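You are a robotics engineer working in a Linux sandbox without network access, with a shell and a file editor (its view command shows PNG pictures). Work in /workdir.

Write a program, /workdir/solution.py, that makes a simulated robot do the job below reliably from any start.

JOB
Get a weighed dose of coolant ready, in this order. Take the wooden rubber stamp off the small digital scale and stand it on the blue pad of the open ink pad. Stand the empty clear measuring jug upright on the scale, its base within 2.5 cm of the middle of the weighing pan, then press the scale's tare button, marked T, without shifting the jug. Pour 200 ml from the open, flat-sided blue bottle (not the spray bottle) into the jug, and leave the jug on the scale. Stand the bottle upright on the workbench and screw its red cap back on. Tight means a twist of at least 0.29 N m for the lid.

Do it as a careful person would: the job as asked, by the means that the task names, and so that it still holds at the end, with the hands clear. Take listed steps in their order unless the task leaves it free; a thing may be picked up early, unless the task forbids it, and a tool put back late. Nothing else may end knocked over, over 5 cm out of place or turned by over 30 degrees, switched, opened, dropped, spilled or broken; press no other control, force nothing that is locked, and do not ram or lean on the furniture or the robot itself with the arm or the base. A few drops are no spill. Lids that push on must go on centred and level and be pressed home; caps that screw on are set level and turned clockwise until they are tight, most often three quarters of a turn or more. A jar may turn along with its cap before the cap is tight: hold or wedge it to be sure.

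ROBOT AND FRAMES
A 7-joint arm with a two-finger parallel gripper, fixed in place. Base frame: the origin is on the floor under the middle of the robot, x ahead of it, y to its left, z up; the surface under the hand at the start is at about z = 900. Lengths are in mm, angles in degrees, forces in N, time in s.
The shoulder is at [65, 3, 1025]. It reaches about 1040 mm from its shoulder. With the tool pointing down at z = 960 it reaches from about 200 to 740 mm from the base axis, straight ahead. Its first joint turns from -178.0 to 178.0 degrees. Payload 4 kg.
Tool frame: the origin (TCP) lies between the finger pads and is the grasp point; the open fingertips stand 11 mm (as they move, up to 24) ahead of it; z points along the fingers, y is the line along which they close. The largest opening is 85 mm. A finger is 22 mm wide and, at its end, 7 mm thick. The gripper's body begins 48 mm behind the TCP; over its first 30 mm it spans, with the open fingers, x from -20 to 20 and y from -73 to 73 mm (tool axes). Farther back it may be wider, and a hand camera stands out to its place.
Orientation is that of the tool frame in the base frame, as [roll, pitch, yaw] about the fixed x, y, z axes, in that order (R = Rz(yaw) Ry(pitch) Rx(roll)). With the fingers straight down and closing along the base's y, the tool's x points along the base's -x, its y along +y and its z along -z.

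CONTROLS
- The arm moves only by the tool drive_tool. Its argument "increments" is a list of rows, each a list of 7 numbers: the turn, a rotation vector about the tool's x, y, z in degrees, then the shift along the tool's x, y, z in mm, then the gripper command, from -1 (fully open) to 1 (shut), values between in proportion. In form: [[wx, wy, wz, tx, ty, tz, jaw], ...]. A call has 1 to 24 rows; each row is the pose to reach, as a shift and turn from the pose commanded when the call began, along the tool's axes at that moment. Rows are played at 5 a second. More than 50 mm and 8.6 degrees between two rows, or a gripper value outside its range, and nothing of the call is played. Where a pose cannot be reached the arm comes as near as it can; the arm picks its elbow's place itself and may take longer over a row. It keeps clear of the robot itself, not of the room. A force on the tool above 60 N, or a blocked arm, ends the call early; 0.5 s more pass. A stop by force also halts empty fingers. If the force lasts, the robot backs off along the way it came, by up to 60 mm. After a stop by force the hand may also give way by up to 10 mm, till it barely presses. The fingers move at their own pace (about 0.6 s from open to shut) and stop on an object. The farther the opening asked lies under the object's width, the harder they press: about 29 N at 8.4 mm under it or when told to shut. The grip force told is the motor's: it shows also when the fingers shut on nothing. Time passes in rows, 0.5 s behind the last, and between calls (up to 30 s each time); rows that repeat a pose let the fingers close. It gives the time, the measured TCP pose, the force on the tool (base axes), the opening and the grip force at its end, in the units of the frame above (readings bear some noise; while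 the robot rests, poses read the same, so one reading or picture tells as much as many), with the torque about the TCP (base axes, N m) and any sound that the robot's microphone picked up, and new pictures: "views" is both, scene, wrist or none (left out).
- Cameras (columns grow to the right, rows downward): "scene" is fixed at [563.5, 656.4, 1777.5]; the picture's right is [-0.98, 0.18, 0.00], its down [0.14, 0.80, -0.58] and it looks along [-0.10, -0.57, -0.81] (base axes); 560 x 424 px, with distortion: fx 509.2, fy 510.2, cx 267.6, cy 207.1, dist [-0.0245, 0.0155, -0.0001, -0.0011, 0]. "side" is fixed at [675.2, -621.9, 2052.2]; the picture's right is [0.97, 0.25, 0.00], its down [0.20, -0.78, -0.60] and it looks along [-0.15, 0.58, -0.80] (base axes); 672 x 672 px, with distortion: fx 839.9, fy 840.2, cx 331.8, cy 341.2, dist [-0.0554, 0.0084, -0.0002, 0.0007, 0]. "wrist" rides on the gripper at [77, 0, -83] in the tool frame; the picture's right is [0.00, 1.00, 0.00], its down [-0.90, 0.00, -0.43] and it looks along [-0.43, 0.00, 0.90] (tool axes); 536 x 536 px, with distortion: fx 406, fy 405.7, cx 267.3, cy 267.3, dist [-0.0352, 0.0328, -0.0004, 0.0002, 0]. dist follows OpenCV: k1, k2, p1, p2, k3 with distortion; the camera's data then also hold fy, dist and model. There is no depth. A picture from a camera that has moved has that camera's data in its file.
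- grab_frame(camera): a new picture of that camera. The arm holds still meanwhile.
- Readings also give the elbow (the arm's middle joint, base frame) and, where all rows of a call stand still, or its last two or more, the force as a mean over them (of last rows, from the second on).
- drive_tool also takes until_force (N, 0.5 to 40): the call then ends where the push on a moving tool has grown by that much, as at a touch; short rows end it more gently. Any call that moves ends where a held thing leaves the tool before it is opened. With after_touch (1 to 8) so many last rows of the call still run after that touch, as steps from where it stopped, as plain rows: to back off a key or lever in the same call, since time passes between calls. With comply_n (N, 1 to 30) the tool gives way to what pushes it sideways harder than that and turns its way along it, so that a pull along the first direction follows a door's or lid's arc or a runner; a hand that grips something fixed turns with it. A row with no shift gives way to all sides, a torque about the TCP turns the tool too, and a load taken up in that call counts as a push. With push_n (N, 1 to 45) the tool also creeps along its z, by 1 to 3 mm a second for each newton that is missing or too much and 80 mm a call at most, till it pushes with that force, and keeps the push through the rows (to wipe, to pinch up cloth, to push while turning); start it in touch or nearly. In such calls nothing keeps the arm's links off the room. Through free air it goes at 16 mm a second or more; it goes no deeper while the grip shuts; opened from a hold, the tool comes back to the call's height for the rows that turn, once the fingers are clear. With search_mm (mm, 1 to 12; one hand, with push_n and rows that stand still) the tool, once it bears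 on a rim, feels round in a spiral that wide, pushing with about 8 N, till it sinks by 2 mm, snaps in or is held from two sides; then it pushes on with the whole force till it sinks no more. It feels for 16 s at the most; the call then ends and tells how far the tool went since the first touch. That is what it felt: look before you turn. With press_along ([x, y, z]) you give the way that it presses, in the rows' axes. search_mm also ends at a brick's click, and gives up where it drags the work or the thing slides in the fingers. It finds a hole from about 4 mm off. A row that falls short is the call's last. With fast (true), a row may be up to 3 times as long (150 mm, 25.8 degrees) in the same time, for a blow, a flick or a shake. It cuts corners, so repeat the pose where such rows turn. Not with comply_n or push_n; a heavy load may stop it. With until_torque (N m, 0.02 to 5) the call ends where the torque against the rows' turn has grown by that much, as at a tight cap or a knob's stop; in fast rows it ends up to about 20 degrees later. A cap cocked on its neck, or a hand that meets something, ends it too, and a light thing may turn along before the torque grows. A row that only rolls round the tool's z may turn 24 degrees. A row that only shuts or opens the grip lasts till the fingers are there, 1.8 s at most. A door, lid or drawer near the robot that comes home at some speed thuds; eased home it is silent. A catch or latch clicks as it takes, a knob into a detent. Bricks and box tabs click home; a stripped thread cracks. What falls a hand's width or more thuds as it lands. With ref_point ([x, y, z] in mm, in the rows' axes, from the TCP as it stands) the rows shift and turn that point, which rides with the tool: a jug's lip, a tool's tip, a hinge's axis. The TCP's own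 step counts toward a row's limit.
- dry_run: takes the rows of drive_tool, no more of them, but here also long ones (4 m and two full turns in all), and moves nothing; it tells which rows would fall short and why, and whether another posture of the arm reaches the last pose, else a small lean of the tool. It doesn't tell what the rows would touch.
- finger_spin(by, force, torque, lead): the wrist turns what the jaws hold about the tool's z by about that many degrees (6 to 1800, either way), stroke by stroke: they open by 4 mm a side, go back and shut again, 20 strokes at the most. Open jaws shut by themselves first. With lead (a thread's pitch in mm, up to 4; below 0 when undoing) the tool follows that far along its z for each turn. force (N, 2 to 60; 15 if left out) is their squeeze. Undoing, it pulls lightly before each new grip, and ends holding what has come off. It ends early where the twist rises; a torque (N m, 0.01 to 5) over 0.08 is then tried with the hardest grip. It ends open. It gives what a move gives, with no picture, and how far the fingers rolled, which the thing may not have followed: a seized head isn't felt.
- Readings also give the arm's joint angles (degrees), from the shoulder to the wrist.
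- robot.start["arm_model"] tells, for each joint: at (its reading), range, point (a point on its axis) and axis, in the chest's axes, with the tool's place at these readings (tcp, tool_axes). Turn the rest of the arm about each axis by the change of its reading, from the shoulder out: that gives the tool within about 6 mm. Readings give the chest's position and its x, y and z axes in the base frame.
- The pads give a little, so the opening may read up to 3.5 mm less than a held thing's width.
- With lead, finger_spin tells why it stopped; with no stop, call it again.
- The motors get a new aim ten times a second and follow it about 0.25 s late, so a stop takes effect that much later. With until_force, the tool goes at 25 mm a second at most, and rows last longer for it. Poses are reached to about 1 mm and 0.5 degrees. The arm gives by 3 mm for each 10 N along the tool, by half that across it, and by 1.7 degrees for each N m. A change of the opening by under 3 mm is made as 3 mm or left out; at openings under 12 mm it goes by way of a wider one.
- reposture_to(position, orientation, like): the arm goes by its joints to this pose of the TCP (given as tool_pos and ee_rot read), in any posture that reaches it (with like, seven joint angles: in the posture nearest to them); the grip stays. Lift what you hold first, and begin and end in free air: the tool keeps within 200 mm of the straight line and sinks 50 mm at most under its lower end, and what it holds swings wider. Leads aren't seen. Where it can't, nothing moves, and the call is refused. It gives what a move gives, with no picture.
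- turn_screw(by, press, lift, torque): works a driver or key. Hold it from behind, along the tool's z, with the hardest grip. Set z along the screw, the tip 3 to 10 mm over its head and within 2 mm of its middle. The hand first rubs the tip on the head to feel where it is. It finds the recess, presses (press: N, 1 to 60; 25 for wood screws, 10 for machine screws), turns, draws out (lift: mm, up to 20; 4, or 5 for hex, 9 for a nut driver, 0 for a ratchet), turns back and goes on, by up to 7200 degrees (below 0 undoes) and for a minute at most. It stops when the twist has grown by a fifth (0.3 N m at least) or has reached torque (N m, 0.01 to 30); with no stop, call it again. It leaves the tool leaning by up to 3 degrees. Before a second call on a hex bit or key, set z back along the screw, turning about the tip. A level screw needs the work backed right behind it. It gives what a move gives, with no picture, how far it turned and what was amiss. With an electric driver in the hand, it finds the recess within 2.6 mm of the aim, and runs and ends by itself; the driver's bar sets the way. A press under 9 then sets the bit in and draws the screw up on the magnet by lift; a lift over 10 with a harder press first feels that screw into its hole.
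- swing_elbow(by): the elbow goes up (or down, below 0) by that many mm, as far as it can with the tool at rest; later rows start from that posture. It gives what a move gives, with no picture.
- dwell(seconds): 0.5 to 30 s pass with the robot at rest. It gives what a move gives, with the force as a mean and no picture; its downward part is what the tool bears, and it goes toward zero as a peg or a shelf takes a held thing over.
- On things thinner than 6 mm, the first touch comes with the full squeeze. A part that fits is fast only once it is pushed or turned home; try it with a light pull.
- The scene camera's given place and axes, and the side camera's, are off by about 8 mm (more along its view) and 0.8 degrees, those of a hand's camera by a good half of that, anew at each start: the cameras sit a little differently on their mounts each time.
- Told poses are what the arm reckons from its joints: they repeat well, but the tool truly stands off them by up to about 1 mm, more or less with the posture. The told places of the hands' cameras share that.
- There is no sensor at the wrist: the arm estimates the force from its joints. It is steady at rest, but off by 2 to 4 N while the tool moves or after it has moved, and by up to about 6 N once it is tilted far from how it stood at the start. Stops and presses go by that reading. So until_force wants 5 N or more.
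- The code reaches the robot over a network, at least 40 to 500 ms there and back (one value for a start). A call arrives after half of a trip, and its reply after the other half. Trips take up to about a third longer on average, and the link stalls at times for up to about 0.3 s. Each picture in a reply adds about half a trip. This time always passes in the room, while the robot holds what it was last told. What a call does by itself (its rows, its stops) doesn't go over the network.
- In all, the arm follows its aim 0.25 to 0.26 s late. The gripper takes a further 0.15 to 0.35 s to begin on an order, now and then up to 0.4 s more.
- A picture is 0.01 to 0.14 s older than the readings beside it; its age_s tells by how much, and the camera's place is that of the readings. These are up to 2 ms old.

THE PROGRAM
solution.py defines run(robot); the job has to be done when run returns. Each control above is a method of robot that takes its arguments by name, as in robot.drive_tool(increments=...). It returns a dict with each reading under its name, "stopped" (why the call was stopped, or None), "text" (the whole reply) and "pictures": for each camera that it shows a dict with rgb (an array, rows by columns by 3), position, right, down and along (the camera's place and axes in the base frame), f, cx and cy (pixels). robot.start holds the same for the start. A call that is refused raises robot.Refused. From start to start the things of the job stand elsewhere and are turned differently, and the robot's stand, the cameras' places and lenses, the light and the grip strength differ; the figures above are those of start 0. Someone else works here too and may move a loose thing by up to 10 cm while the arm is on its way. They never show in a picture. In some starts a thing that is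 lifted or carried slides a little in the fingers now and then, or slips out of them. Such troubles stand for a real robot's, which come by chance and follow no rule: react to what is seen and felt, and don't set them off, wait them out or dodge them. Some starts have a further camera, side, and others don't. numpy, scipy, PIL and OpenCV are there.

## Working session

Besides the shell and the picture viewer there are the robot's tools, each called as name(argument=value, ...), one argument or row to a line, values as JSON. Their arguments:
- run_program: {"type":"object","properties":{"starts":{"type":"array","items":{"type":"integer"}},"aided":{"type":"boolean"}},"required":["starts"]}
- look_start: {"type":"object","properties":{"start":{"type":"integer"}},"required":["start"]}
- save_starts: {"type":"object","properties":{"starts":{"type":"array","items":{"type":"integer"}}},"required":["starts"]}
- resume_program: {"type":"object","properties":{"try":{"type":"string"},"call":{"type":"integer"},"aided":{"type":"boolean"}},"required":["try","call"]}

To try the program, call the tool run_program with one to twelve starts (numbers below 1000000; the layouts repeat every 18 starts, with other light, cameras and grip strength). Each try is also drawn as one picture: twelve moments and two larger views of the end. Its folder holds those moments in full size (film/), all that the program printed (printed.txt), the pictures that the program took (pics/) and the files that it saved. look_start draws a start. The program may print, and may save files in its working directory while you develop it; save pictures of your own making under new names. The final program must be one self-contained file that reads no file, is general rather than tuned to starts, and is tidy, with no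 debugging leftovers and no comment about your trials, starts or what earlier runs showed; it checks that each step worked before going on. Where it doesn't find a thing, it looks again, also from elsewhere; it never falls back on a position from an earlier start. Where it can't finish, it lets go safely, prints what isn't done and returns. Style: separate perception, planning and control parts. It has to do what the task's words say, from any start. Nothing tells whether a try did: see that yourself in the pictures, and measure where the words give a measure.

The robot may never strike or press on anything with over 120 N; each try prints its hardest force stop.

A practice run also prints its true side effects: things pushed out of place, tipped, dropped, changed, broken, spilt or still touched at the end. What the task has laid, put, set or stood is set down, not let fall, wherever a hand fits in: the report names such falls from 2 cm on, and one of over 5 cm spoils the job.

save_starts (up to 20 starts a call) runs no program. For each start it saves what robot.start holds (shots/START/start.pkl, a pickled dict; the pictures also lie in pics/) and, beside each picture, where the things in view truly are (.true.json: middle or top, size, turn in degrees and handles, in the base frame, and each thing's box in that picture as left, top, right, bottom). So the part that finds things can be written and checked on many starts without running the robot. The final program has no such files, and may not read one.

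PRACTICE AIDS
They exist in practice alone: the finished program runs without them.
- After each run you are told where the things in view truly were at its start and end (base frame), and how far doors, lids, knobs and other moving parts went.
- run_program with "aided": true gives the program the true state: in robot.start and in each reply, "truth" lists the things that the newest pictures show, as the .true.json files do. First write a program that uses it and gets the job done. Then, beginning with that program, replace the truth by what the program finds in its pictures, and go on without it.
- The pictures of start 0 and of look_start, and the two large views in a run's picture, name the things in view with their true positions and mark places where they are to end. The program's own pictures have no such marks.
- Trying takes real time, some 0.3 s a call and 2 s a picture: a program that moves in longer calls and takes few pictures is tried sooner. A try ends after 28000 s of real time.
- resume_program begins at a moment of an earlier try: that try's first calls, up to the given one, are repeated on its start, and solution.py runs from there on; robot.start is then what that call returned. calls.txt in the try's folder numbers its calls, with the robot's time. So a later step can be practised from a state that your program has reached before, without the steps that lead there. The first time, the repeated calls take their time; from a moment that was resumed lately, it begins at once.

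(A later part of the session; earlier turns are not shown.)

```bash
cd /workdir && sed -n 255,272p src/10_perception.py >/dev/null; sed -n 128,150p src/10_perception.py; cat src/15_display.py; sed -n 1,300p src/20_planning.py
```

```text
def level_grid(middle, reach, step):
    """A square of level points about a point."""
    steps = np.arange(-round(reach / step), round(reach / step) + 1) * step
    return np.stack(np.meshgrid(steps, steps, [0], indexing="ij"), -1)[:, :, 0] + middle


class Matcher:
    """Fits the edges of one thing to some views."""

    COARSE = 8.0

    def __init__(self, looks, views):
        self.looks, self.views = looks, views
        self.radius = norm(np.vstack(looks.body + [mark for _, mark in looks.marks])[:, :2], axis=1).max()
        self._fields = {}

    def _field(self, view, cue, blur):
        """At each pixel, the drop in a cue, or for LINE the doubled direction across any line."""
        if (view, cue, blur) not in self._fields:
            image = cv2.transform(view.tones, np.float32([cue or (1, 0.5, 0)]))
            image = cv2.GaussianBlur(image, (0, 0), blur if cue else 1)
            x, y = (cv2.Sobel(image, -1, *order, scale=0.125) for order in ((1, 0), (0, 1)))
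            if cue:

def bow(x, y, half_width, half_height, first=0, last=360):
    angles = np.radians(np.linspace(first, last, 24))
    return list(zip(x + half_width * np.cos(angles), y + half_height * np.sin(angles)))


class Display:
    """Reads the grams off the scale."""

    PIXELS_PER_MM = 3.0
    PITCH = 11.39
    SIZES = {1: 1.06, 2: 1.06, 3: 0.98}     # mm for each unit of the strokes, by the number of digits
    STROKES = {
        "0": [bow(5.7, 8.2, 3.45, 5, 0, 180) + bow(5.7, 5.9, 3.45, 5, 180, 360) + [(9.15, 8.2)]],
        "1": [[(2.4, 11.2), (6.2, 13.1), (6.2, 1)], [(2.4, 1), (9.7, 1)]],
        "2": [bow(5.7, 10.1, 3.4, 3, 170, -35) + [(2.8, 3.2), (1.9, 1.1), (9.6, 1.1)]],
        "3": [bow(5.6, 10.3, 3.3, 2.9, 165, -100), bow(5.6, 4.1, 3.6, 3.1, 100, -165)],
        "4": [[(8.05, 1), (8.05, 13.1), (7.2, 13.1), (1.4, 4), (10.3, 3.9)]],
        "5": [[(9, 13.05), (2.7, 13.05), (2.3, 7.2)] + bow(5.7, 4.6, 3.7, 3.6, 130, -155)],
        "6": [bow(5.9, 4.6, 3.35, 3.7), bow(6, 6.9, 3.85, 6.3, 45, 215)],
        "7": [[(1.9, 12.9), (9.4, 12.9), (6.6, 8.2), (5.1, 4.6), (4.5, 1)]],
        "8": [bow(5.7, 10.4, 3.2, 2.9), bow(5.7, 4.1, 3.55, 3.3)],
        "9": [bow(5.5, 9.5, 3.35, 3.7), bow(5.4, 7.2, 3.85, 6.3, 225, 395)],
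        "g": [bow(5.8, 5.5, 3.6, 4.4), [(9.8, 9.8)] + bow(6.1, 0, 3.7, 3.4, 0, -145)],
    }

    @classmethod
    def _glyph(cls, sign, blur):
        """The picture of a sign, at the size at which the display is sampled."""
        fine = 3 * cls.PIXELS_PER_MM
        lines = [np.int32(fine * (np.array(stroke) - [-0.3, 15.2]) * [1, -1]) for stroke in cls.STROKES[sign]]
        image = cv2.polylines(np.zeros((round(20 * fine), round(12 * fine)), np.uint8), lines, False, 1)
        image = cv2.dilate(image, cv2.getStructuringElement(cv2.MORPH_ELLIPSE, (round(2.8 * fine), round(2.1 * fine))))
        return cv2.GaussianBlur(np.float32(image), (0, 0), max(blur, 0.4) * fine)[1::3, 1::3]

    @classmethod
    def _likeness(cls, ink, blur):
        """How like each sign the picture is at each place, whatever the slope of the glare."""
        glyphs = [cls._glyph(sign, blur) for sign in cls.STROKES]
        slopes = [(ramp - ramp.mean()) / norm(ramp - ramp.mean()) for ramp in np.indices(glyphs[0].shape, np.float32)]
        glyphs = [glyph - sum(slope * (slope * glyph).sum() for slope in slopes) for glyph in glyphs]
        answers = np.array([cv2.matchTemplate(ink, pattern, cv2.TM_CCOEFF_NORMED) for pattern in slopes + glyphs])
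        return answers[2:] / np.sqrt(np.maximum(1 - (answers[:2] ** 2).sum(0), 0.1))

    @classmethod
    def _best_text(cls, view, scale, reach, count):
        """The likeliest number of so many digits, and the likeness of each sign of its text."""
        down, right = (np.arange(-half - reach, half + reach, cls.SIZES[count] / cls.PIXELS_PER_MM) for half in (13, 28))
        spots = DISPLAY - np.stack(np.meshgrid(down, right, [0], indexing="ij"), -1)[:, :, 0]
        light = np.exp(sample(view.tones, view.project(apply(scale, spots)))[..., 0])
        likeness = cls._likeness(light.mean() - light, 0.62 * view.mm_per_pixel(apply(scale, DISPLAY)))
        starts = [round(cls.PIXELS_PER_MM * cls.PITCH * place) for place in [*range(count), count + 0.5]]
        cells = [likeness[:, :, start:start + likeness.shape[2] - starts[-1]] for start in starts]
        best = np.array([cell[:10].max(0) for cell in cells[:-1]] + [cells[-1][10]])
        row, column = np.unravel_index(best.sum(0).argmax(), best.shape[1:])
        return int("".join(str(cell[:10, row, column].argmax()) for cell in cells[:-1])), best[:, row, column]

    @classmethod
    def read(cls, view, scale, reach=10):
        """The grams shown within `reach` of where the display should be, or None."""
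        grams, likeness = max((cls._best_text(view, scale, reach, count) for count in cls.SIZES),
                              key=lambda text: (text[1] - 0.6).sum())
        return grams if likeness.min() > 0.75 else None

# ======================================================================================
# Planning
# ======================================================================================

# The room that each thing takes up: boxes (low corner, high corner, radius of the upright
# edges) in the thing's frame. The frame of the sheet folder lies under its red grip and also
# carries what is built in with it: the press, the cabinet and the wall.
SOLIDS = {
    "scale": [((-128, -85, 0), (92, 85, 19), 15)],
    "stamp": [((-31, -16, 0), (31, 16, 25), 2), ((-17, -17, 25), (17, 17, 78), 17)],
    "pad": [((-55, -36, 0), (55, 108, 16), 2)],
    "jug": [((-55, -55, 0), (55, 55, 70), 55), ((-61, -61, 70), (61, 61, 146), 61),
            ((-74, -15, 120), (-50, 15, 146), 10), ((50, -10, 25), (101, 10, 135), 2)],
    "bottle": [((-59, -29, 0), (59, 29, 165), 12), ((-48, -26, 165), (48, 26, 185), 15),
               ((-32, -23, 185), (32, 23, 200), 20), ((-18, -18, 200), (18, 18, 223), 18)],
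    "cap": [((-20, -20, 0), (20, 20, 22), 20)],
    "spray": [((-48, -48, 0), (48, 48, 160), 48), ((-72, -72, 160), (72, 72, 245), 72)],
    "folder": [((176, -133, 0), (326, 133, 97), 2), ((140, -106, 60), (178, 106, 85), 2),
               ((-14, -87, 30), (14, 87, 58), 2), ((0, -87, 35), (148, -73, 66), 2),
               ((0, 73, 35), (148, 87, 66), 2),
               ((258, -106, 90), (312, 106, 202), 2), ((280, -68, 165), (396, 68, 195), 22),
               ((13, 260, 0), (273, 415, 45), 2), ((58, 280, 0), (263, 380, 260), 2),
               ((103, 275, 200), (148, 315, 490), 2), ((493, 50, 0), (654, 460, 330), 2),
               ((654, -1500, 0), (900, 600, 1500), 2)],
}
ROBOT_SOLIDS = [((-900, 148, 700), (-21, 216, 1800), 34),     # the stand's mast, and no way round it
                ((-45, 90, 1520), (20, 275, 1600), 10)]       # the mast's head

HOVER = 110.0           # how far before a grasp the hand stops to look
RETREAT = 80.0
ROOM = 22.0             # clearance sought on the way
OVER_CLUTTER, OVER_THINGS, OVER_ALL = BENCH + 35, BENCH + 250, BENCH + 450      # heights for travel
CAP_GRIP = 29.0         # height of the tool's origin over the foot of the held cap
BODY_GRIP = shift(-14.5, 0, 108) @ hand(0, 82)       # so deep that the palm backs the bottle
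BODY_LEAD = np.array([shift(-70, 0, 290) @ hand(0, 58), shift(-40, 0, 215) @ hand(0, 80),
                      shift(-30, 0, 114) @ hand(0, 82)])
SAFE_TILT, FIRST_TILT, LAST_TILT = 25.0, 50.0, 95.0

WIDTHS = {"stamp": 31.5, "jug": 6.0, "bottle": 34.0, "cap": 39.5}      # at knob, rim, neck and cap
BODY_WIDTH = 57.0

Plan = namedtuple("Plan", "posture opening width grip lead way")
Pour = namedtuple("Pour", "bottle plan route side last_tilt")


class Kinematics:
    """The seven-joint arm. All methods work on stacks of postures."""

    UPPER, FORE, HAND = 420.76, 314.34, 309.5
    LINKS = np.array([[0, 0, 0], [0, -5.38, 0], [0, -6.4, 210.38], [0, 6.38, 210.38],
                      [0, 6.4, 208.44], [0, 0.2, 105.9], [0, 0.15, 167.5], [0, 0, 142.0]])
    AXES = ((2, 1), (1, 1), (2, -1), (1, 1), (2, -1), (1, 1), (2, -1))      # axis and sense
    LOW = np.array([-175, -126, -175, 2, -175, -117, -175.0])
    HIGH = np.array([175, 126, 175, 145, 175, 117, 175.0])
    ELBOW_SWINGS = np.radians(np.arange(-84, 85, 14.0))

    def __init__(self, chest):
        self.shoulder = np.asarray(chest, float) + [60, 0, 0]

    def forward(self, joints):
        """The tool's frame, a point on each joint's axis, and the axes."""
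        angles = np.radians(joints)
        stack = angles.shape[:-1]
        basis = np.tile(np.eye(3), stack + (1, 1))
        point, points, axes = self.shoulder, [], []
        for joint, (axis, sense) in enumerate(self.AXES):
            point = point + basis @ self.LINKS[joint]
            points.append(point)
            axes.append(sense * basis[..., axis])
            cos, sin = np.cos(angles[..., joint, None]), sense * np.sin(angles[..., joint, None])
            i, j = (axis + 1) % 3, (axis + 2) % 3
            basis[..., i], basis[..., j] = (cos * basis[..., i] + sin * basis[..., j],
                                            cos * basis[..., j] - sin * basis[..., i])
        tool = np.tile(np.eye(4), stack + (1, 1))
        tool[..., :3, :3] = basis * [-1, -1, 1]
        tool[..., :3, 3] = point + basis @ self.LINKS[7]
        return tool, np.stack(points, -2), np.stack(axes, -2)

    def postures(self, tools):
        """For each tool frame a choice of postures that reach it; NaN where it is too far."""
        wrist = (tools[..., :3, 3] - self.HAND * tools[..., :3, 2] - self.shoulder)[..., None, :]
        far, out = norm(wrist, axis=-1, keepdims=True), unit(wrist)
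        with np.errstate(invalid="ignore"):
            bend = np.arccos((far ** 2 - self.UPPER ** 2 - self.FORE ** 2) / (2 * self.UPPER * self.FORE))
            rise = np.arccos((far ** 2 + self.UPPER ** 2 - self.FORE ** 2) / (2 * far * self.UPPER))
        above = unit(UP - out * out[..., 2:])
        swings = self.ELBOW_SWINGS[:, None]
        toward_elbow = above * np.cos(swings) + np.cross(out, above) * np.sin(swings)
        hinge = np.cross(toward_elbow, out)

        def link(angle):
            along = out * np.cos(angle) + toward_elbow * np.sin(angle)
            return np.stack([np.cross(hinge, along), hinge, along], -1)

        def zyz(m, flip):
            return (np.arctan2(flip * m[..., 1, 2], flip * m[..., 0, 2]),
                    flip * np.arccos(np.clip(m[..., 2, 2], -1, 1)),
                    np.arctan2(flip * m[..., 2, 1], -flip * m[..., 2, 0]))

        upper = link(rise)
        rest = np.swapaxes(link(rise - bend), -1, -2) @ (tools[..., None, :3, :3] * [-1, -1, 1])
        found = []
        for shoulder_flip, wrist_flip in itertools.product((1, -1), repeat=2):
            (q1, q2, q3), (q5, q6, q7) = zyz(upper, shoulder_flip), zyz(rest, wrist_flip)
            found.append(np.stack([q1, q2, -q3, bend[..., 0] + 0 * q1, -q5, q6, -q7], -1))
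        return np.degrees(np.concatenate(found, -2))

    def slack(self, joints):
        """How far a posture is from the joints' stops and from the arm's full stretch."""
        slack = np.minimum(joints - self.LOW, self.HIGH - joints).min(-1)
        return np.nan_to_num(np.minimum(slack, 0.7 * (joints[..., 3] - 14)), nan=-99.0)

    def track(self, joints, path):
        """The postures that the drive takes along a path, and whether it keeps to the path."""
        lever, trace = 300.0, []
        keeps = np.ones(len(joints), bool)
        for goal in path:
            before = joints
            for _ in range(2):
                tool, points, axes = self.forward(joints)
                twist = np.cross(tool[:, :3, :3], goal[:3, :3], axisa=1, axisb=0).sum(1) / 2
                error = np.hstack([goal[:3, 3] - tool[:, :3, 3], lever * twist])
                effect = np.concatenate([np.cross(axes, tool[:, None, :3, 3] - points), lever * axes], 2)
                gram = np.swapaxes(effect, 1, 2) @ effect + 60 * np.eye(6)
                joints = joints + np.degrees(effect @ np.linalg.solve(gram, error[..., None]))[..., 0]
            keeps &= (norm(error, axis=1) < 12) & (np.abs(joints - before).max(1) < 18)
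            trace.append(joints)
        return np.stack(trace, 1), keeps

    def bearing_to(self, point):
        return bearing(point[:3] - self.shoulder)

    @staticmethod
    def overview(heading, reach=0.0):
        """The hand high above everything, its camera looking down; farther out with more `reach`."""
        return np.array([heading, 5 + reach, 0, 31 - 0.5 * reach, 0, 112 - 0.6 * reach, 0.0])


def hand_spheres(opening):
    """Spheres (x, y, z, radius) in the tool's frame that enclose the hand."""
    pad, tip = opening / 2 + 2, fingertip_reach(opening)
    paired = [(0, pad, tip - 9, 11), (0, pad + 3, tip - 27, 14), (0, pad + 10, tip - 52, 22),
              (0, pad / 2 + 27, -68, 24), (56, 24, -156, 27)]
    single = [(0, 0, -72, 26), (-36, 0, -104, 26), (82, 0, -102, 23), (55, 0, -115, 20),
              (0, 0, -310, 60)] + [(0, 0, z, 43) for z in range(-125, -280, -36)]
    return np.array(single + [(x, side * y, z, r) for x, y, z, r in paired for side in (1, -1)], float)


def skin(name):
    """Points all over a thing, in its frame."""
    points = []
    for low, high, corner in SOLIDS[name]:
        size, middle = np.subtract(high, low), np.add(high, low) / 2
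        count = 16 if corner > 30 else 8 if corner > 5 else 4
        for z in np.linspace(low[2], high[2], 2 + int(size[2] // 60)):
            points.append(slab(size[0], size[1], corner, z, middle[:2], count))
            if size[0] - 2 * corner > 60:
                points.append([[middle[0], low[1], z], [middle[0], high[1], z]])
    return np.vstack(points)


def laden_spheres(name, grip, width):
    """Spheres in the tool's frame that enclose the hand and the thing in it."""
    return np.vstack([hand_spheres(width), np.pad(apply(inv(grip), skin(name)), ((0, 0), (0, 1)))])


def stays_clear(room, wanted):
    """Whether clearances along a path reach what is wanted, but for tight places at its ends."""
    steps = np.arange(len(room))
    near_ends = np.minimum(room[0] + 2 * steps, room[-1] + 2 * steps[::-1]) - 4
    return bool((room >= np.minimum(wanted, near_ends)).all())


def lead_in(grip):
    """Where the hand stops to look on its way into a grip."""
    return [grip @ shift(z=-HOVER), grip @ shift(z=-45)]


def at_height(frame, z):
    return shift(z=z - frame[2, 3]) @ frame


class PourArc:
    """The frames of the bottle as it tips with its lip over the jug.

    The held bottle hides all of the hand camera's picture but the upper corners. So as it tips
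    it also swings about its lip, to keep the scale's display in the corner given by `side`.
    """

    def __init__(self, scale, jug, grip, side):
        self.rim = apply(jug, (0, 0, JUG_HEIGHT)) - 8 * scale[:3, 0]
        digits = apply(scale, DISPLAY + [0, 5, 0])
        self.tilts = np.arange(FIRST_TILT, LAST_TILT + 1, 5.0)
        angles, swings = np.array([yaw_of(scale) - 110 * side, 15.0 * side]), []
        for tilt in self.tilts:
            corner = np.array([0.55 * side, np.interp(tilt, [50, 70, 95], [-0.18, -0.38, -0.52])])

            def miss(candidate):
                seen = apply(inv(self._frame(tilt, *candidate) @ grip @ WRIST_CAMERA), digits)
                return seen[:2] / seen[2] - corner

            angles = least_squares(miss, angles).x
            swings.append(angles)
        self.swings = np.array(swings)

    def _frame(self, tilt, heading, roll):
        behind = np.interp(tilt, [25, 45], [70, 15])
        above = np.interp(tilt, [25, 45, 60, 90], [135, 112, 88, 58])
        return (standing(self.rim, heading) @ shift(-behind, 0, above) @ turn("y", tilt)
                @ shift(-NECK_RADIUS, 0, -218) @ turn("z", roll))

    def frame(self, tilt, swung_as_at=None):
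        swung = max(tilt, 1.6 * FIRST_TILT - 0.6 * tilt - 3) if swung_as_at is None else swung_as_at
        return self._frame(tilt, *(np.interp(swung, self.tilts, column) for column in self.swings.T))

    def frames(self, first, last):
        return [self.frame(tilt) for tilt in np.linspace(first, last, 2 + int(abs(last - first) // 6))]


class Planner:
    """Chooses grasps and ways among the things in `places`, which the caller keeps up to date."""

    def __init__(self, kinematics, places):
        self.kinematics = kinematics
        self.places = places
        self.chance = np.random.default_rng(0)
        self.leeway = 0             # with more of it, margins shrink and choices vary

    def _whim(self, count):
        return 8 * self.leeway * self.chance.random(count)

    # ---- clearances

    def room(self, centres, radii, ignore=()):
        """The least clearance in each set (last axis but one) of spheres."""
        least = np.full(centres.shape[:-1], 150.0)
        things = [(frame, SOLIDS[name]) for name, frame in self.places.items() if name not in ignore]
        for frame, boxes in things + [(np.eye(4), ROBOT_SOLIDS)]:
            x, y, z = np.moveaxis(apply(inv(frame), centres), -1, 0)
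            for low, high, corner in boxes:
                over = np.maximum(low[2] - z, z - high[2])
                ahead = np.maximum(low[0] - x, x - high[0])
                aside = np.maximum(low[1] - y, y - high[1])
                near = np.maximum(np.maximum(ahead, aside), over) < least
                ahead, aside, over = ahead[near] + corner, aside[near] + corner, over[near]
                level = self._box_distance(ahead, aside) - corner
                least[near] = np.minimum(least[near], self._box_distance(level, over))
        return (least - radii).min(-1)

    @staticmethod
    def _box_distance(a, b):
        return np.hypot(np.maximum(a, 0), np.maximum(b, 0)) + np.minimum(np.maximum(a, b), 0)

    def sweep(self, frames, spheres, ignore=()):
        return self.room(apply(frames, spheres[:, :3]), spheres[:, 3], ignore)

    def arm_room(self, joints, ignore=()):
        """The clearance of the arm's links from the room, and of the hand from the arm."""
        tool, points, _ = self.kinematics.forward(joints)
        shoulder, elbow, wrist = (points[..., i, None, :] for i in (1, 3, 5))
        shares = np.linspace(0, 1, 6)[:, None]
        upper, fore = shoulder + shares * (elbow - shoulder), elbow + shares * (wrist - elbow)
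        links = np.concatenate([upper, fore], -2)
        trunk = np.concatenate([upper, shoulder - 70 * UP, shoulder - 140 * UP], -2)
        spheres = hand_spheres(OPEN / 2)
        gaps = norm(apply(tool, spheres[:, :3])[..., None, :, :] - trunk[..., None, :], axis=-1)
        own = (gaps - spheres[:, 3]).min((-1, -2)) - 55
        return np.minimum.reduce([self.room(links, 52.0, ignore), links[..., 2].min(-1) - 52 - BENCH, own])

    # ---- postures and free travel

    def _follow(self, postures, keys, ignore):
        """Of these postures, those that get along the keys: their traces, and their least slack."""
        trace, keeps = self.kinematics.track(postures, fill_path(keys))
        slack = self.kinematics.slack(trace).min(1)
        good = keeps & (slack > 2)
        if good.any():
            good[good] = self.arm_room(trace[good, ::2], ignore).min(1) > 15
        return trace[good], slack[good]

    def can_follow(self, joints, keys, ignore=()):
        return len(self._follow(joints[None], keys, ignore)[0]) > 0

    def _traces(self, keys, ignore):
        """All the ways in which the arm gets along the keys, and the merit of each."""
        choice = self.kinematics.postures(keys[0])
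        traces, slack = self._follow(choice[self.kinematics.slack(choice) > 2], keys, ignore)
        elbow_height = self.kinematics.forward(traces[:, 0])[1][:, 3, 2]
        merit = np.minimum(slack, 20) + 0.03 * elbow_height - 0.06 * np.abs(traces[:, 0, 2])
        return traces, merit + self._whim(len(traces))

    def posture_for(self, keys, joints, ignore=()):
        """The best posture in which to begin a path of the tool, or None."""
        traces, merit = self._traces(keys, ignore)
        return traces[np.argmax(merit - 0.04 * norm(traces[:, 0] - joints, axis=1)), 0] if len(traces) else None

    def _route_faults(self, stops, spheres, ignore, upright, floor):
        """By how much each of some routes fails in clearance, joint range or uprightness."""
        shares = np.linspace(0, 1, int(np.clip(np.abs(np.diff(stops, axis=1)[..., :6]).max() / 4, 6, 30)))
        trace = np.concatenate([stops[:, [i]] + shares[:, None] * (stops[:, [i + 1]] - stops[:, [i]])
```

```bash
cd /workdir && sed -n 300,600p src/20_planning.py; cat src/30_control.py src/35_doser.py
```

```text
        trace = np.concatenate([stops[:, [i]] + shares[:, None] * (stops[:, [i + 1]] - stops[:, [i]])
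                                for i in range(stops.shape[1] - 1)], 1)
        tools = self.kinematics.forward(trace)[0]
        centres = apply(tools, spheres[:, :3])
        over_clutter = (centres[..., 2] - spheres[:, 3]).min(-1) - floor
        measures = [(np.minimum(self.room(centres, spheres[:, 3], ignore), over_clutter), 2 * ROOM),
                    (self.arm_room(trace, ignore), ROOM), (self.kinematics.slack(trace), 4)]
        if upright is not None:
            measures.append((-np.degrees(np.arccos(np.clip(tools[..., 2, :3] @ upright, -1, 1))), -SAFE_TILT))
        fault = 0
        for value, wanted in measures:
            for end in (0, -1):
                wanted = np.minimum(wanted, value[:, [end]] + 0.4 * norm(trace - trace[:, [end]], axis=-1))
            fault = fault + np.maximum(wanted - value - 4, 0).max(1)
        return fault

    def route(self, start, goal, spheres, ignore=(), upright=None, floor=OVER_CLUTTER):
        """The postures by which the arm gets from one posture to another, or None.

        `spheres` enclose the hand and its load; `upright` is a direction on the tool to keep up.
        """
        def lifted(joints, share):
            wrist = self.kinematics.forward(joints)[1][5]
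            high = self.kinematics.overview(np.clip(self.kinematics.bearing_to(wrist), -85, 85))
            return joints + share * np.append((high - joints)[:6], 0)

        def judge(vias):
            stops = np.array([[start, *pair, goal] for pair in vias])
            faults = self._route_faults(stops, spheres, ignore, upright, floor)
            return faults, 10 * faults + np.abs(np.diff(stops, axis=1)).max(2).sum(1)

        if not judge([[]])[0][0]:
            return [goal]
        vias = np.array([[lifted(start + part * (goal - start), a), lifted(goal + part * (start - goal), b)]
                         for part in (0, 0.3) for a, b in itertools.product((0.12, 0.3, 0.6, 1), repeat=2)])
        for spread in np.geomspace(16, 3, 14):
            faults, costs = judge(vias)
            if not faults.all():
                return [*vias[np.where(faults > 0, np.inf, costs).argmin()], goal]
            best = vias[np.argsort(costs)[:4]]
            vias = np.vstack([best[:1], best.mean(0) + self.chance.normal(0, spread, (31, 2, 7))])
        return None

    def _ranked(self, costs, keys, opening, ignore, least_room=5.0):
        """The options whose key frames the hand fits into and the arm reaches, best first."""
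        slack = self.kinematics.slack(self.kinematics.postures(keys)).max(-1).min(-1)
        room = np.full(len(keys), -np.inf)
        room[slack > 2] = self.sweep(keys[slack > 2], hand_spheres(opening), ignore).min(-1, initial=99)
        total = np.asarray(costs) + 1.5 * np.maximum(25 - room, 0) + 1.5 * np.maximum(15 - slack, 0)
        return [i for i in np.argsort(total + self._whim(len(keys))) if room[i] > least_room - 3 * self.leeway]

    def viewpoint(self, point, joints, distance, swing=0.0, ignore=()):
        """A posture from which the hand's camera has a free view of a point, or None."""
        heading = self.kinematics.bearing_to(point) + swing
        options = list(itertools.product(range(-80, 81, 20), (10, 22, 35, 50, 65), (1, 0.8)))
        tools = np.array([hand(heading + yaw, lean) for yaw, lean, _ in options])
        for tool, (_, _, share) in zip(tools, options):
            tool[:3, 3] = point - apply(tool @ WRIST_CAMERA, share * distance * np.array([0, -0.12, 1]))
        costs = [0.2 * abs(yaw) + 0.4 * abs(lean - 25) + 60 * (1 - share) for yaw, lean, share in options]
        costs += np.maximum(OVER_THINGS - tools[:, 2, 3], 0)
        for i in self._ranked(costs, tools[:, None], OPEN, (), 2 * ROOM):
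            sight = np.linspace(point, apply(tools[i], WRIST_CAMERA[:3, 3]), 12)[2:]
            posture = self.posture_for([tools[i]], joints)
            if posture is not None and self.room(sight, 0.0, ignore) > 15:
                return posture
        return None

    # ---- carrying

    def _way_out(self, name, grip, spheres, start):
        """Frames that bring a standing thing to where it can be lifted freely."""
        low, best = shift(z=9) @ start, (-np.inf, [])
        ignore = (name, "scale", "pad") if start[2, 3] > BENCH + 5 else (name,)
        for reach, angle in [(0, 0), *itertools.product((50, 100, 150), range(0, 360, 24))]:
            out = shift(*reach * turn("z", angle)[:3, 0]) @ low
            slide = self.sweep(fill_path([low, out], 15) @ grip, spheres, ignore)
            rise = self.sweep(fill_path([out, shift(z=70) @ out], 15) @ grip, spheres, ignore).min()
            slack = self.kinematics.slack(self.kinematics.postures(shift(z=50) @ out @ grip)).max()
            if not reach and rise > 15 and slack > 6:
                return []
            merit = (min(rise, ROOM) + 3 * min(slide.min() - min(slide[0], ROOM), 0) + 3 * min(slack, 10)
                     + 0.5 * np.minimum(slide[:4], ROOM).mean() - 0.03 * reach)
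            best = max(best, (merit, [low, out] if reach else []), key=lambda pair: pair[0])
        return best[1]

    def _ways(self, name, grip, spheres, start, end):
        """Free ways, short and low ones first, for a held thing from `start` to `end` in the air."""
        out = self._way_out(name, grip, spheres, start)
        start = out[-1] if out else start
        across = unit(np.cross(UP, end[:3, 3] - start[:3, 3]))
        choices = itertools.product((55, 110, 180, 260), (0.5, 0.25, 0.75), (0, 70, -70, 150, -150, 240, -240))
        for height, share, offset in sorted(choices, key=lambda c: 1.3 * c[0] + abs(c[2])):
            up = at_height(start, max(BENCH + height, start[2, 3] + 35))
            over = at_height(end, max(BENCH + height, end[2, 3]))
            via = at_height(shift(*offset * across) @ blend(up, over, [share])[0], max(up[2, 3], over[2, 3]))
            straight = not offset and abs(over[2, 3] - up[2, 3]) < 35
            if straight and share != 0.5:
                continue
            way = [up] + [via] * (not straight) + [over] + [end] * bool(over[2, 3] > end[2, 3] + 1)
            rise = self.sweep(fill_path([start, up]) @ grip, spheres, (name,))
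            room = self.sweep(fill_path(way) @ grip, spheres, (name,))
            if rise.min() > min(rise[0], 10) - 3 and room.min() > 5 - self.leeway and stays_clear(room, ROOM):
                yield out + way

    def carry(self, name, grip, width, start, end, joints, before, after):
        """A posture and a way for a held thing, between these keys of the tool, or None.

        With no keys before, the thing is in the hand already and the posture is `joints`.
        """
        for way in itertools.islice(self._ways(name, grip, laden_spheres(name, grip, width), start, end), 6):
            keys = [*(way @ grip), *after]
            if len(before):
                posture = self.posture_for([*before, *keys], joints, (name,))
            else:
                posture = joints if self.can_follow(joints, [start @ grip, *keys], (name,)) else None
            if posture is not None:
                return posture, way
        return None

    def transfer(self, name, options, opening, joints, above):
        """The best plan for one of the options (cost, grip, goal) to move a thing, or None."""
        start = self.places[name]
        costs, grips, goals = (np.array(column) for column in zip(*options))
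        keys = np.stack([start @ grips @ shift(z=-HOVER), start @ grips, shift(z=above) @ goals @ grips,
                         goals @ grips, goals @ grips @ shift(z=-RETREAT)], 1)
        for i in self._ranked(costs, keys, opening, (name,))[:30]:
            if self.posture_for(keys[i], joints, (name,)) is not None:
                found = self.carry(name, grips[i], WIDTHS[name], start, shift(z=above) @ goals[i],
                                   joints, keys[i, :2], keys[i, 3:])
                if found:
                    return Plan(found[0], opening, WIDTHS[name], grips[i], lead_in(grips[i]), [*found[1], goals[i]])
        return None

    # ---- the steps of the job

    def stamp_to_pad(self, joints):
        """Take the stamp by its knob, and stand it lengthwise on the pad."""
        start, options = self.places["stamp"], []
        for flip in (0, 180):
            goal = self.places["pad"] @ standing((0, 0, PAD_HEIGHT), flip)
            for yaw, lean in itertools.product(range(0, 360, 15), (0, 12, 24, 36, 48, 60)):
                grip = shift(z=KNOB_HEIGHT) @ hand(yaw, lean) @ shift(z=-3)
                options.append((0.6 * lean + 0.1 * apart(start, goal)[1] + self._awkward(goal @ grip), grip, goal))
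        return self.transfer("stamp", options, 65.0, joints, above=70.0)

    def jug_to_scale(self, joints):
        """Pinch the jug's rim clear of handle and spout; stand it with the handle off the keys."""
        start, options = self.places["jug"], []
        turns = {0, 35, -35, round(np.clip(wrap(yaw_of(start) - yaw_of(self.places["scale"])), -50, 50))}
        round_rim = (35, 45, 60, 75, 90, 105, 120, 135, 145)
        for place, facing, lean in itertools.product(round_rim, (90, -90), (0, 12, 24, 35, 47)):
            for side, handle in itertools.product((1, -1), turns):
                grip = (turn("z", side * place) @ shift(JUG_RADIUS - 2, 0, JUG_HEIGHT - 15) @ turn("y", 4)
                        @ hand(facing, lean) @ shift(z=-6))
                goal = self.places["scale"] @ standing((0, 0, PAN_HEIGHT), handle)
                cost = 0.012 * lean ** 2 + 0.2 * abs(place - 90) + 0.3 * abs(handle) + self._awkward(start @ grip)
                options.append((cost, grip, goal))
        return self.transfer("jug", options, 42.0, joints, above=45.0)

    def bottle_to(self, goal, joints):
        """Take the bottle by its neck from above, and stand it at the goal."""
        start, options = self.places["bottle"], []
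        for end, yaw, lean in itertools.product((goal, goal @ turn("z", 180)), range(0, 360, 15), (0, 12, 24)):
            grip = shift(z=NECK_HEIGHT + 5) @ hand(yaw, lean) @ shift(z=-8)
            options.append((lean + 0.1 * apart(start, end)[1] + self._awkward(start @ grip), grip, end))
        return self.transfer("bottle", options, 65.0, joints, above=35.0)

    def lift_cap(self, joints):
        """Take the cap squarely from above, and lift it."""
        start = self.places["cap"]
        grips = np.array([shift(z=CAP_GRIP) @ hand(yaw) for yaw in range(0, 360, 10)])
        keys = np.stack([start @ grips @ shift(z=-share * HOVER) for share in (1, 0.5, 0.25, 0)], 1)
        for i in self._ranked([self._awkward(tool) for tool in keys[:, 0]], keys, 58.0, ("cap",)):
            posture = self.posture_for(keys[i], joints, ("cap",))
            if posture is not None:
                return Plan(posture, 58.0, WIDTHS["cap"], grips[i], lead_in(grips[i]), [shift(z=HOVER) @ start])
        return None

    def capping_posture(self, name="bottle"):
        """The hand upright over the neck or the cap on it, wound back for a long turn, or None."""
        point = np.append(self.places[name][:2, 3], BENCH + CAP_SEAT + CAP_GRIP + 42)
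        heading = self.kinematics.bearing_to(point)
        choice = self.kinematics.postures(shift(*point) @ hand(heading + 165))
        choice = choice[self.kinematics.slack(choice) > 1]
        return choice[norm(choice - self.kinematics.overview(heading), axis=1).argmin()] if len(choice) else None

    def _awkward(self, tool):
        """A small cost for a hand that is turned with its camera toward the robot."""
        return 0.05 * abs(wrap(yaw_of(tool) - self.kinematics.bearing_to(tool[:3, 3])))

    def press(self, joints):
        """A posture, and the frame on the scale in which the shut fingers touch the tare button."""
        away = bearing(BUTTON)
        options = list(itertools.product(range(0, 360, 20), (0, 45, -45, 80, -80), (2, 7, 12, 18)))
        touches = np.array([shift(*BUTTON) @ turn("z", away + way) @ turn("y", lean) @ hand(yaw) @ shift(z=-24)
                            for yaw, way, lean in options])
        tools = self.places["scale"] @ touches
        keys = np.stack([tools @ shift(z=-HOVER), tools @ shift(z=-HOVER / 2), tools], 1)
        costs = [option[2] + 2 * self._awkward(tool) for option, tool in zip(options, tools)]
        for i in self._ranked(costs, keys, 0.0, ("scale",), 12.0):
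            posture = self.posture_for(keys[i], joints)
            if posture is not None:
                return Plan(posture, 0.0, 0.0, touches[i], lead_in(touches[i]), [])
        return None

    def _suits_capping(self, spots):
        """Whether an upright hand can work above these spots, with room for a bottle to turn."""
        tools = np.array([shift(*spot) @ shift(z=CAP_SEAT + 70) @ hand(self.kinematics.bearing_to(spot))
                          for spot in spots])
        column = spots[:, None] + np.outer([10, 70, 140], UP)
        return ((self.kinematics.slack(self.kinematics.postures(tools)).max(-1) > 6)
                & (self.room(column, 0.0, ("bottle",)) > 72 - 3 * self.leeway)
                & (norm(spots - self.places["cap"][:3, 3], axis=1) > 110 - 6 * self.leeway))

    def _pouring_postures(self):
        """The postures from which the arm can tip the bottle, each with merit, side and last tilt."""
        for side in (1, -1):
            arc = PourArc(self.places["scale"], self.places["jug"], BODY_GRIP, side)
            for last in np.arange(LAST_TILT, 79, -3):
                tools = arc.frames(SAFE_TILT, last) @ BODY_GRIP
                traces, merits = self._traces(tools, ("bottle",))
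                if len(traces) and self.sweep(tools, hand_spheres(BODY_WIDTH), ("bottle",)).min() > 10:
                    yield from ((trace[0], merit + last, side, last) for trace, merit in zip(traces, merits))
                    break

    def pours_from(self, bottles, costs):
        """Pours, best first, for those frames of the bottle at which the hand can take its body."""
        keys = np.array(bottles)[:, None] @ np.array([*BODY_LEAD, BODY_GRIP])
        pouring = list(self._pouring_postures())
        spheres = laden_spheres("bottle", BODY_GRIP, BODY_WIDTH)
        for i in self._ranked(costs, keys, OPEN, ("bottle",), 15.0)[:200]:
            lifted = shift(z=110) @ bottles[i]
            taking = zip(*self._traces([*keys[i], lifted @ BODY_GRIP], ("bottle",)))
            pairs = sorted(itertools.product(taking, pouring),
                           key=lambda pair: 0.15 * norm(pair[0][0][-1] - pair[1][0]) - pair[0][1] - pair[1][1])
            for (trace, _), (posture, _, side, last) in pairs[:1]:
                route = self.route(trace[-1], posture, spheres, ("bottle",), BODY_GRIP[2, :3])
                if route:
                    plan = Plan(trace[0], OPEN, BODY_WIDTH, BODY_GRIP, BODY_LEAD, [lifted])
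                    yield Pour(bottles[i], plan, route, side, last)

    def pour(self):
        """A pour that takes the bottle where it stands, or None."""
        bottle = self.places["bottle"]
        if not self._suits_capping(bottle[None, :3, 3])[0]:
            return None
        return next(self.pours_from([bottle, bottle @ turn("z", 180)], [0, 0]), None)

    def restand_bottle(self, are_bare, joints):
        """A plan that stands the bottle where it can be poured from and capped, or None."""
        here = self.places["bottle"]
        steps = np.arange(-400, 401, 25.0)
        spots = here[:3, 3] + [(x, y, 0) for x in steps for y in steps]
        spots = spots[are_bare(spots, 62)]
        for wobble in ring(8, 0, count=4):
            spots = spots[self._suits_capping(spots + wobble)] if len(spots) else spots
        spots = spots[np.argsort(norm(spots - here[:3, 3], axis=1))[:40 + 30 * self.leeway]]
        goals = [standing(spot, yaw) for spot in spots for yaw in range(0, 360, 15)]
        costs = [0.04 * apart(here, goal)[0] for goal in goals]
        for pour in self.pours_from(goals, costs) if goals else ():
            plan = self.bottle_to(pour.bottle, joints)
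            if plan is not None:
                return plan
        return None


# ======================================================================================
# Control
# ======================================================================================

class Setback(Exception):
    """Something went wrong that a new attempt at the step may mend."""


def need(value, trouble):
    if value is None or value is False or value is np.False_:
        raise Setback(trouble)
    return value


class Arm:
    """The robot's controls in terms of frames, with the latest readings."""

    MOST_ROWS = 24

    def __init__(self, robot, kinematics):
        self.robot, self.kinematics = robot, kinematics
        self.jaw = -1.0
        self._note(robot.start)

    def _note(self, reply):
        self.tool = shift(*reply["tool_pos"])
        self.tool[:3, :3] = Rotation.from_euler("xyz", reply["ee_rot"], degrees=True).as_matrix()
        self.joints = np.array(reply["joint angles"], float)
        self.gap, self.squeeze = reply["finger_gap"], reply["finger_force"]
        self.force, self.moment = np.array(reply["wrist_force"]), np.array(reply["moment"])
        self.clock, self.stopped, self.text = reply["clock"], reply.get("stopped"), reply.get("text", "")
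        self.pictures = dict(reply.get("pictures") or {})

    def picture(self, camera):
        """A picture that was taken since the last move."""
        if camera not in self.pictures:
            self.pictures.update(self.robot.grab_frame(camera=camera)["pictures"])
        return self.pictures[camera]

    def wait(self, seconds):
        self._note(self.robot.dwell(seconds=seconds))

    def drive(self, path, **options):
        """Play the frames of a path as the rows of one call."""
        steps = inv(self.tool) @ np.array(path)
        turns = Rotation.from_matrix(steps[:, :3, :3]).as_rotvec(degrees=True)
        self._play(np.column_stack([turns, steps[:, :3, 3]]), **options)

    def _play(self, rows, **options):
        increments = [[*map(float, row), self.jaw] for row in rows]
        self._note(self.robot.drive_tool(increments=increments, **options))

    def move(self, *keys, pace=1.0):
        """Go through these frames along straight lines, easing in and out of each."""
        keys = list(keys)
        while keys:
            rows = []
            while keys:
                here = rows[-1] if rows else self.tool
                leg = fill_path([here, keys[0]], 31 * pace, 5.4 * pace, eased=True)[1:]
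                if len(leg) > self.MOST_ROWS:
                    keys.insert(0, blend(here, keys[0], [0.5])[0])
                elif len(rows) + len(leg) > self.MOST_ROWS:
                    break
                else:
                    rows.extend(leg)
                    keys.pop(0)
            self.drive(rows)
            distance, angle = apart(self.tool, rows[-1])
            need(not self.stopped, f"the arm was stopped ({self.stopped})")
            need(distance < 10 and angle < 4, "the arm fell short of its way")

    def rise_to(self, z):
        self.move(at_height(self.tool, z))

    def glide(self, keys):
        """Go slowly through frames that lie close together, without a stop at each."""
        path = fill_path([self.tool, *keys], 16, 3.2)[1:]
        for rows in np.array_split(path, np.ceil(len(path) / self.MOST_ROWS)):
            self.drive(rows)
            need(not self.stopped, f"the arm was stopped ({self.stopped})")

    def feel(self, key, force, mm=5.0, **options):
        """Go straight toward a frame, and tell whether the hand touched something first."""
        distance, _ = apart(self.tool, key)
        self.drive(fill_path([self.tool, key], max(mm, distance / 23.5), 5)[1:], until_force=force, **options)
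        return self.stopped is not None

    def roll(self, degrees, step, **options):
        """Turn about the tool's own axis; clockwise from above for a hand that points down."""
        angles = np.linspace(0, degrees, 1 + int(np.clip(np.ceil(abs(degrees) / step), 1, self.MOST_ROWS)))[1:]
        self._play([[0, 0, angle, 0, 0, 0] for angle in angles], **options)

    def hold_still(self, rows, **options):
        self._play(np.zeros((rows, 6)), **options)

    def grip(self, opening):
        jaw = float(1 - 2 * opening / OPEN)
        if jaw != self.jaw:
            self.jaw = jaw
            self.hold_still(2)

    def repose(self, joints):
        """Go to a posture along a straight line in the joints."""
        count = max(1, int(np.ceil(np.abs(joints - self.joints)[:6].max() / 60)))
        for posture in np.linspace(self.joints, joints, count + 1)[1:]:
            tool = self.kinematics.forward(posture)[0]
            angles = Rotation.from_matrix(tool[:3, :3]).as_euler("xyz", degrees=True)
            try:
                self._note(self.robot.reposture_to(position=tool[:3, 3].tolist(), orientation=angles.tolist(),
                                                   like=posture.tolist()))
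            except self.robot.Refused:
                self.move(*self.kinematics.forward(np.linspace(self.joints, posture, 5)[1:])[0])
            need(not self.stopped, f"the arm was stopped ({self.stopped})")
            need(np.abs(self.joints - posture)[3:].max() < 60, "the arm took another posture than planned")



class Doser:
    """Tips the held bottle until the scale shows the dose. A ml of the coolant weighs a gram."""

    DOSE, SHORTFALL = 200, 4
    GRAMS_PER_DEGREE = 60.0     # well over what a further degree lets out, so that steps stay short
    FORESIGHT = 5.0             # for how long a stream is counted on to go on by itself
    AFTERFLOW = 0.6             # for how long the reading goes on rising, once the bottle is told back

    def __init__(self, arm, arc, last_tilt, weigh, grams):
        self.arm, self.arc, self.last_tilt, self.weigh = arm, arc, last_tilt, weigh
        self.tilt = SAFE_TILT
        self.grams = grams

    def swing_to(self, tilt):
        frames = self.arc.frames(self.tilt, tilt)[1:]
        self.tilt = max(self.tilt, tilt)
        self.arm.glide(frames @ BODY_GRIP)
        self.tilt = tilt

    def _tip(self, step):
        """Tip by a small step or, if it is very small, keep still; then read the scale."""
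        if abs(step) < 0.12:
            self.arm.hold_still(1, views="wrist")
        else:
            self.tilt = min(self.tilt + step, self.last_tilt)
            path = fill_path([self.arm.tool, self.arc.frame(self.tilt) @ BODY_GRIP], 30, 5.5)
            self.arm.drive(path[1:], views="wrist")
        need(not self.arm.stopped, f"the arm was stopped ({self.arm.stopped})")
        need(abs(self.arm.gap - BODY_WIDTH) < 4.5, "the bottle has slipped")
        self.grams = need(self.weigh(range(self.grams - 10, self.grams + 100)), "the scale cannot be read")

    def _stream(self):
        """Keep up a stream that thins toward the end."""
        rate, stalls = 0.0, 0
        while self.grams + self.AFTERFLOW * rate < self.DOSE - 1:
            grams, clock = self.grams, self.arm.clock
            step = (self.DOSE - grams - self.FORESIGHT * rate) / self.GRAMS_PER_DEGREE
            self._tip(np.clip(step, 0, 0.7) if rate > 1.3 else np.clip(step, 0.13, 1.5))
            rate = max(self.grams - grams, 0) / (self.arm.clock - clock)
            stalls += self.tilt >= self.last_tilt and not rate
            need(stalls < 5, "no more comes out of the bottle")

    def pour(self):
        """Pour, let the reading settle, and top up if need be."""
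        for _ in range(4):
            self._tip(0)
            self._stream()
            for step in (-5, 0, 0):
                self._tip(step)
            if self.grams >= self.DOSE - self.SHORTFALL:
                return self.grams
            self._tip(3.5)
        raise Setback("the dose is still short")
```

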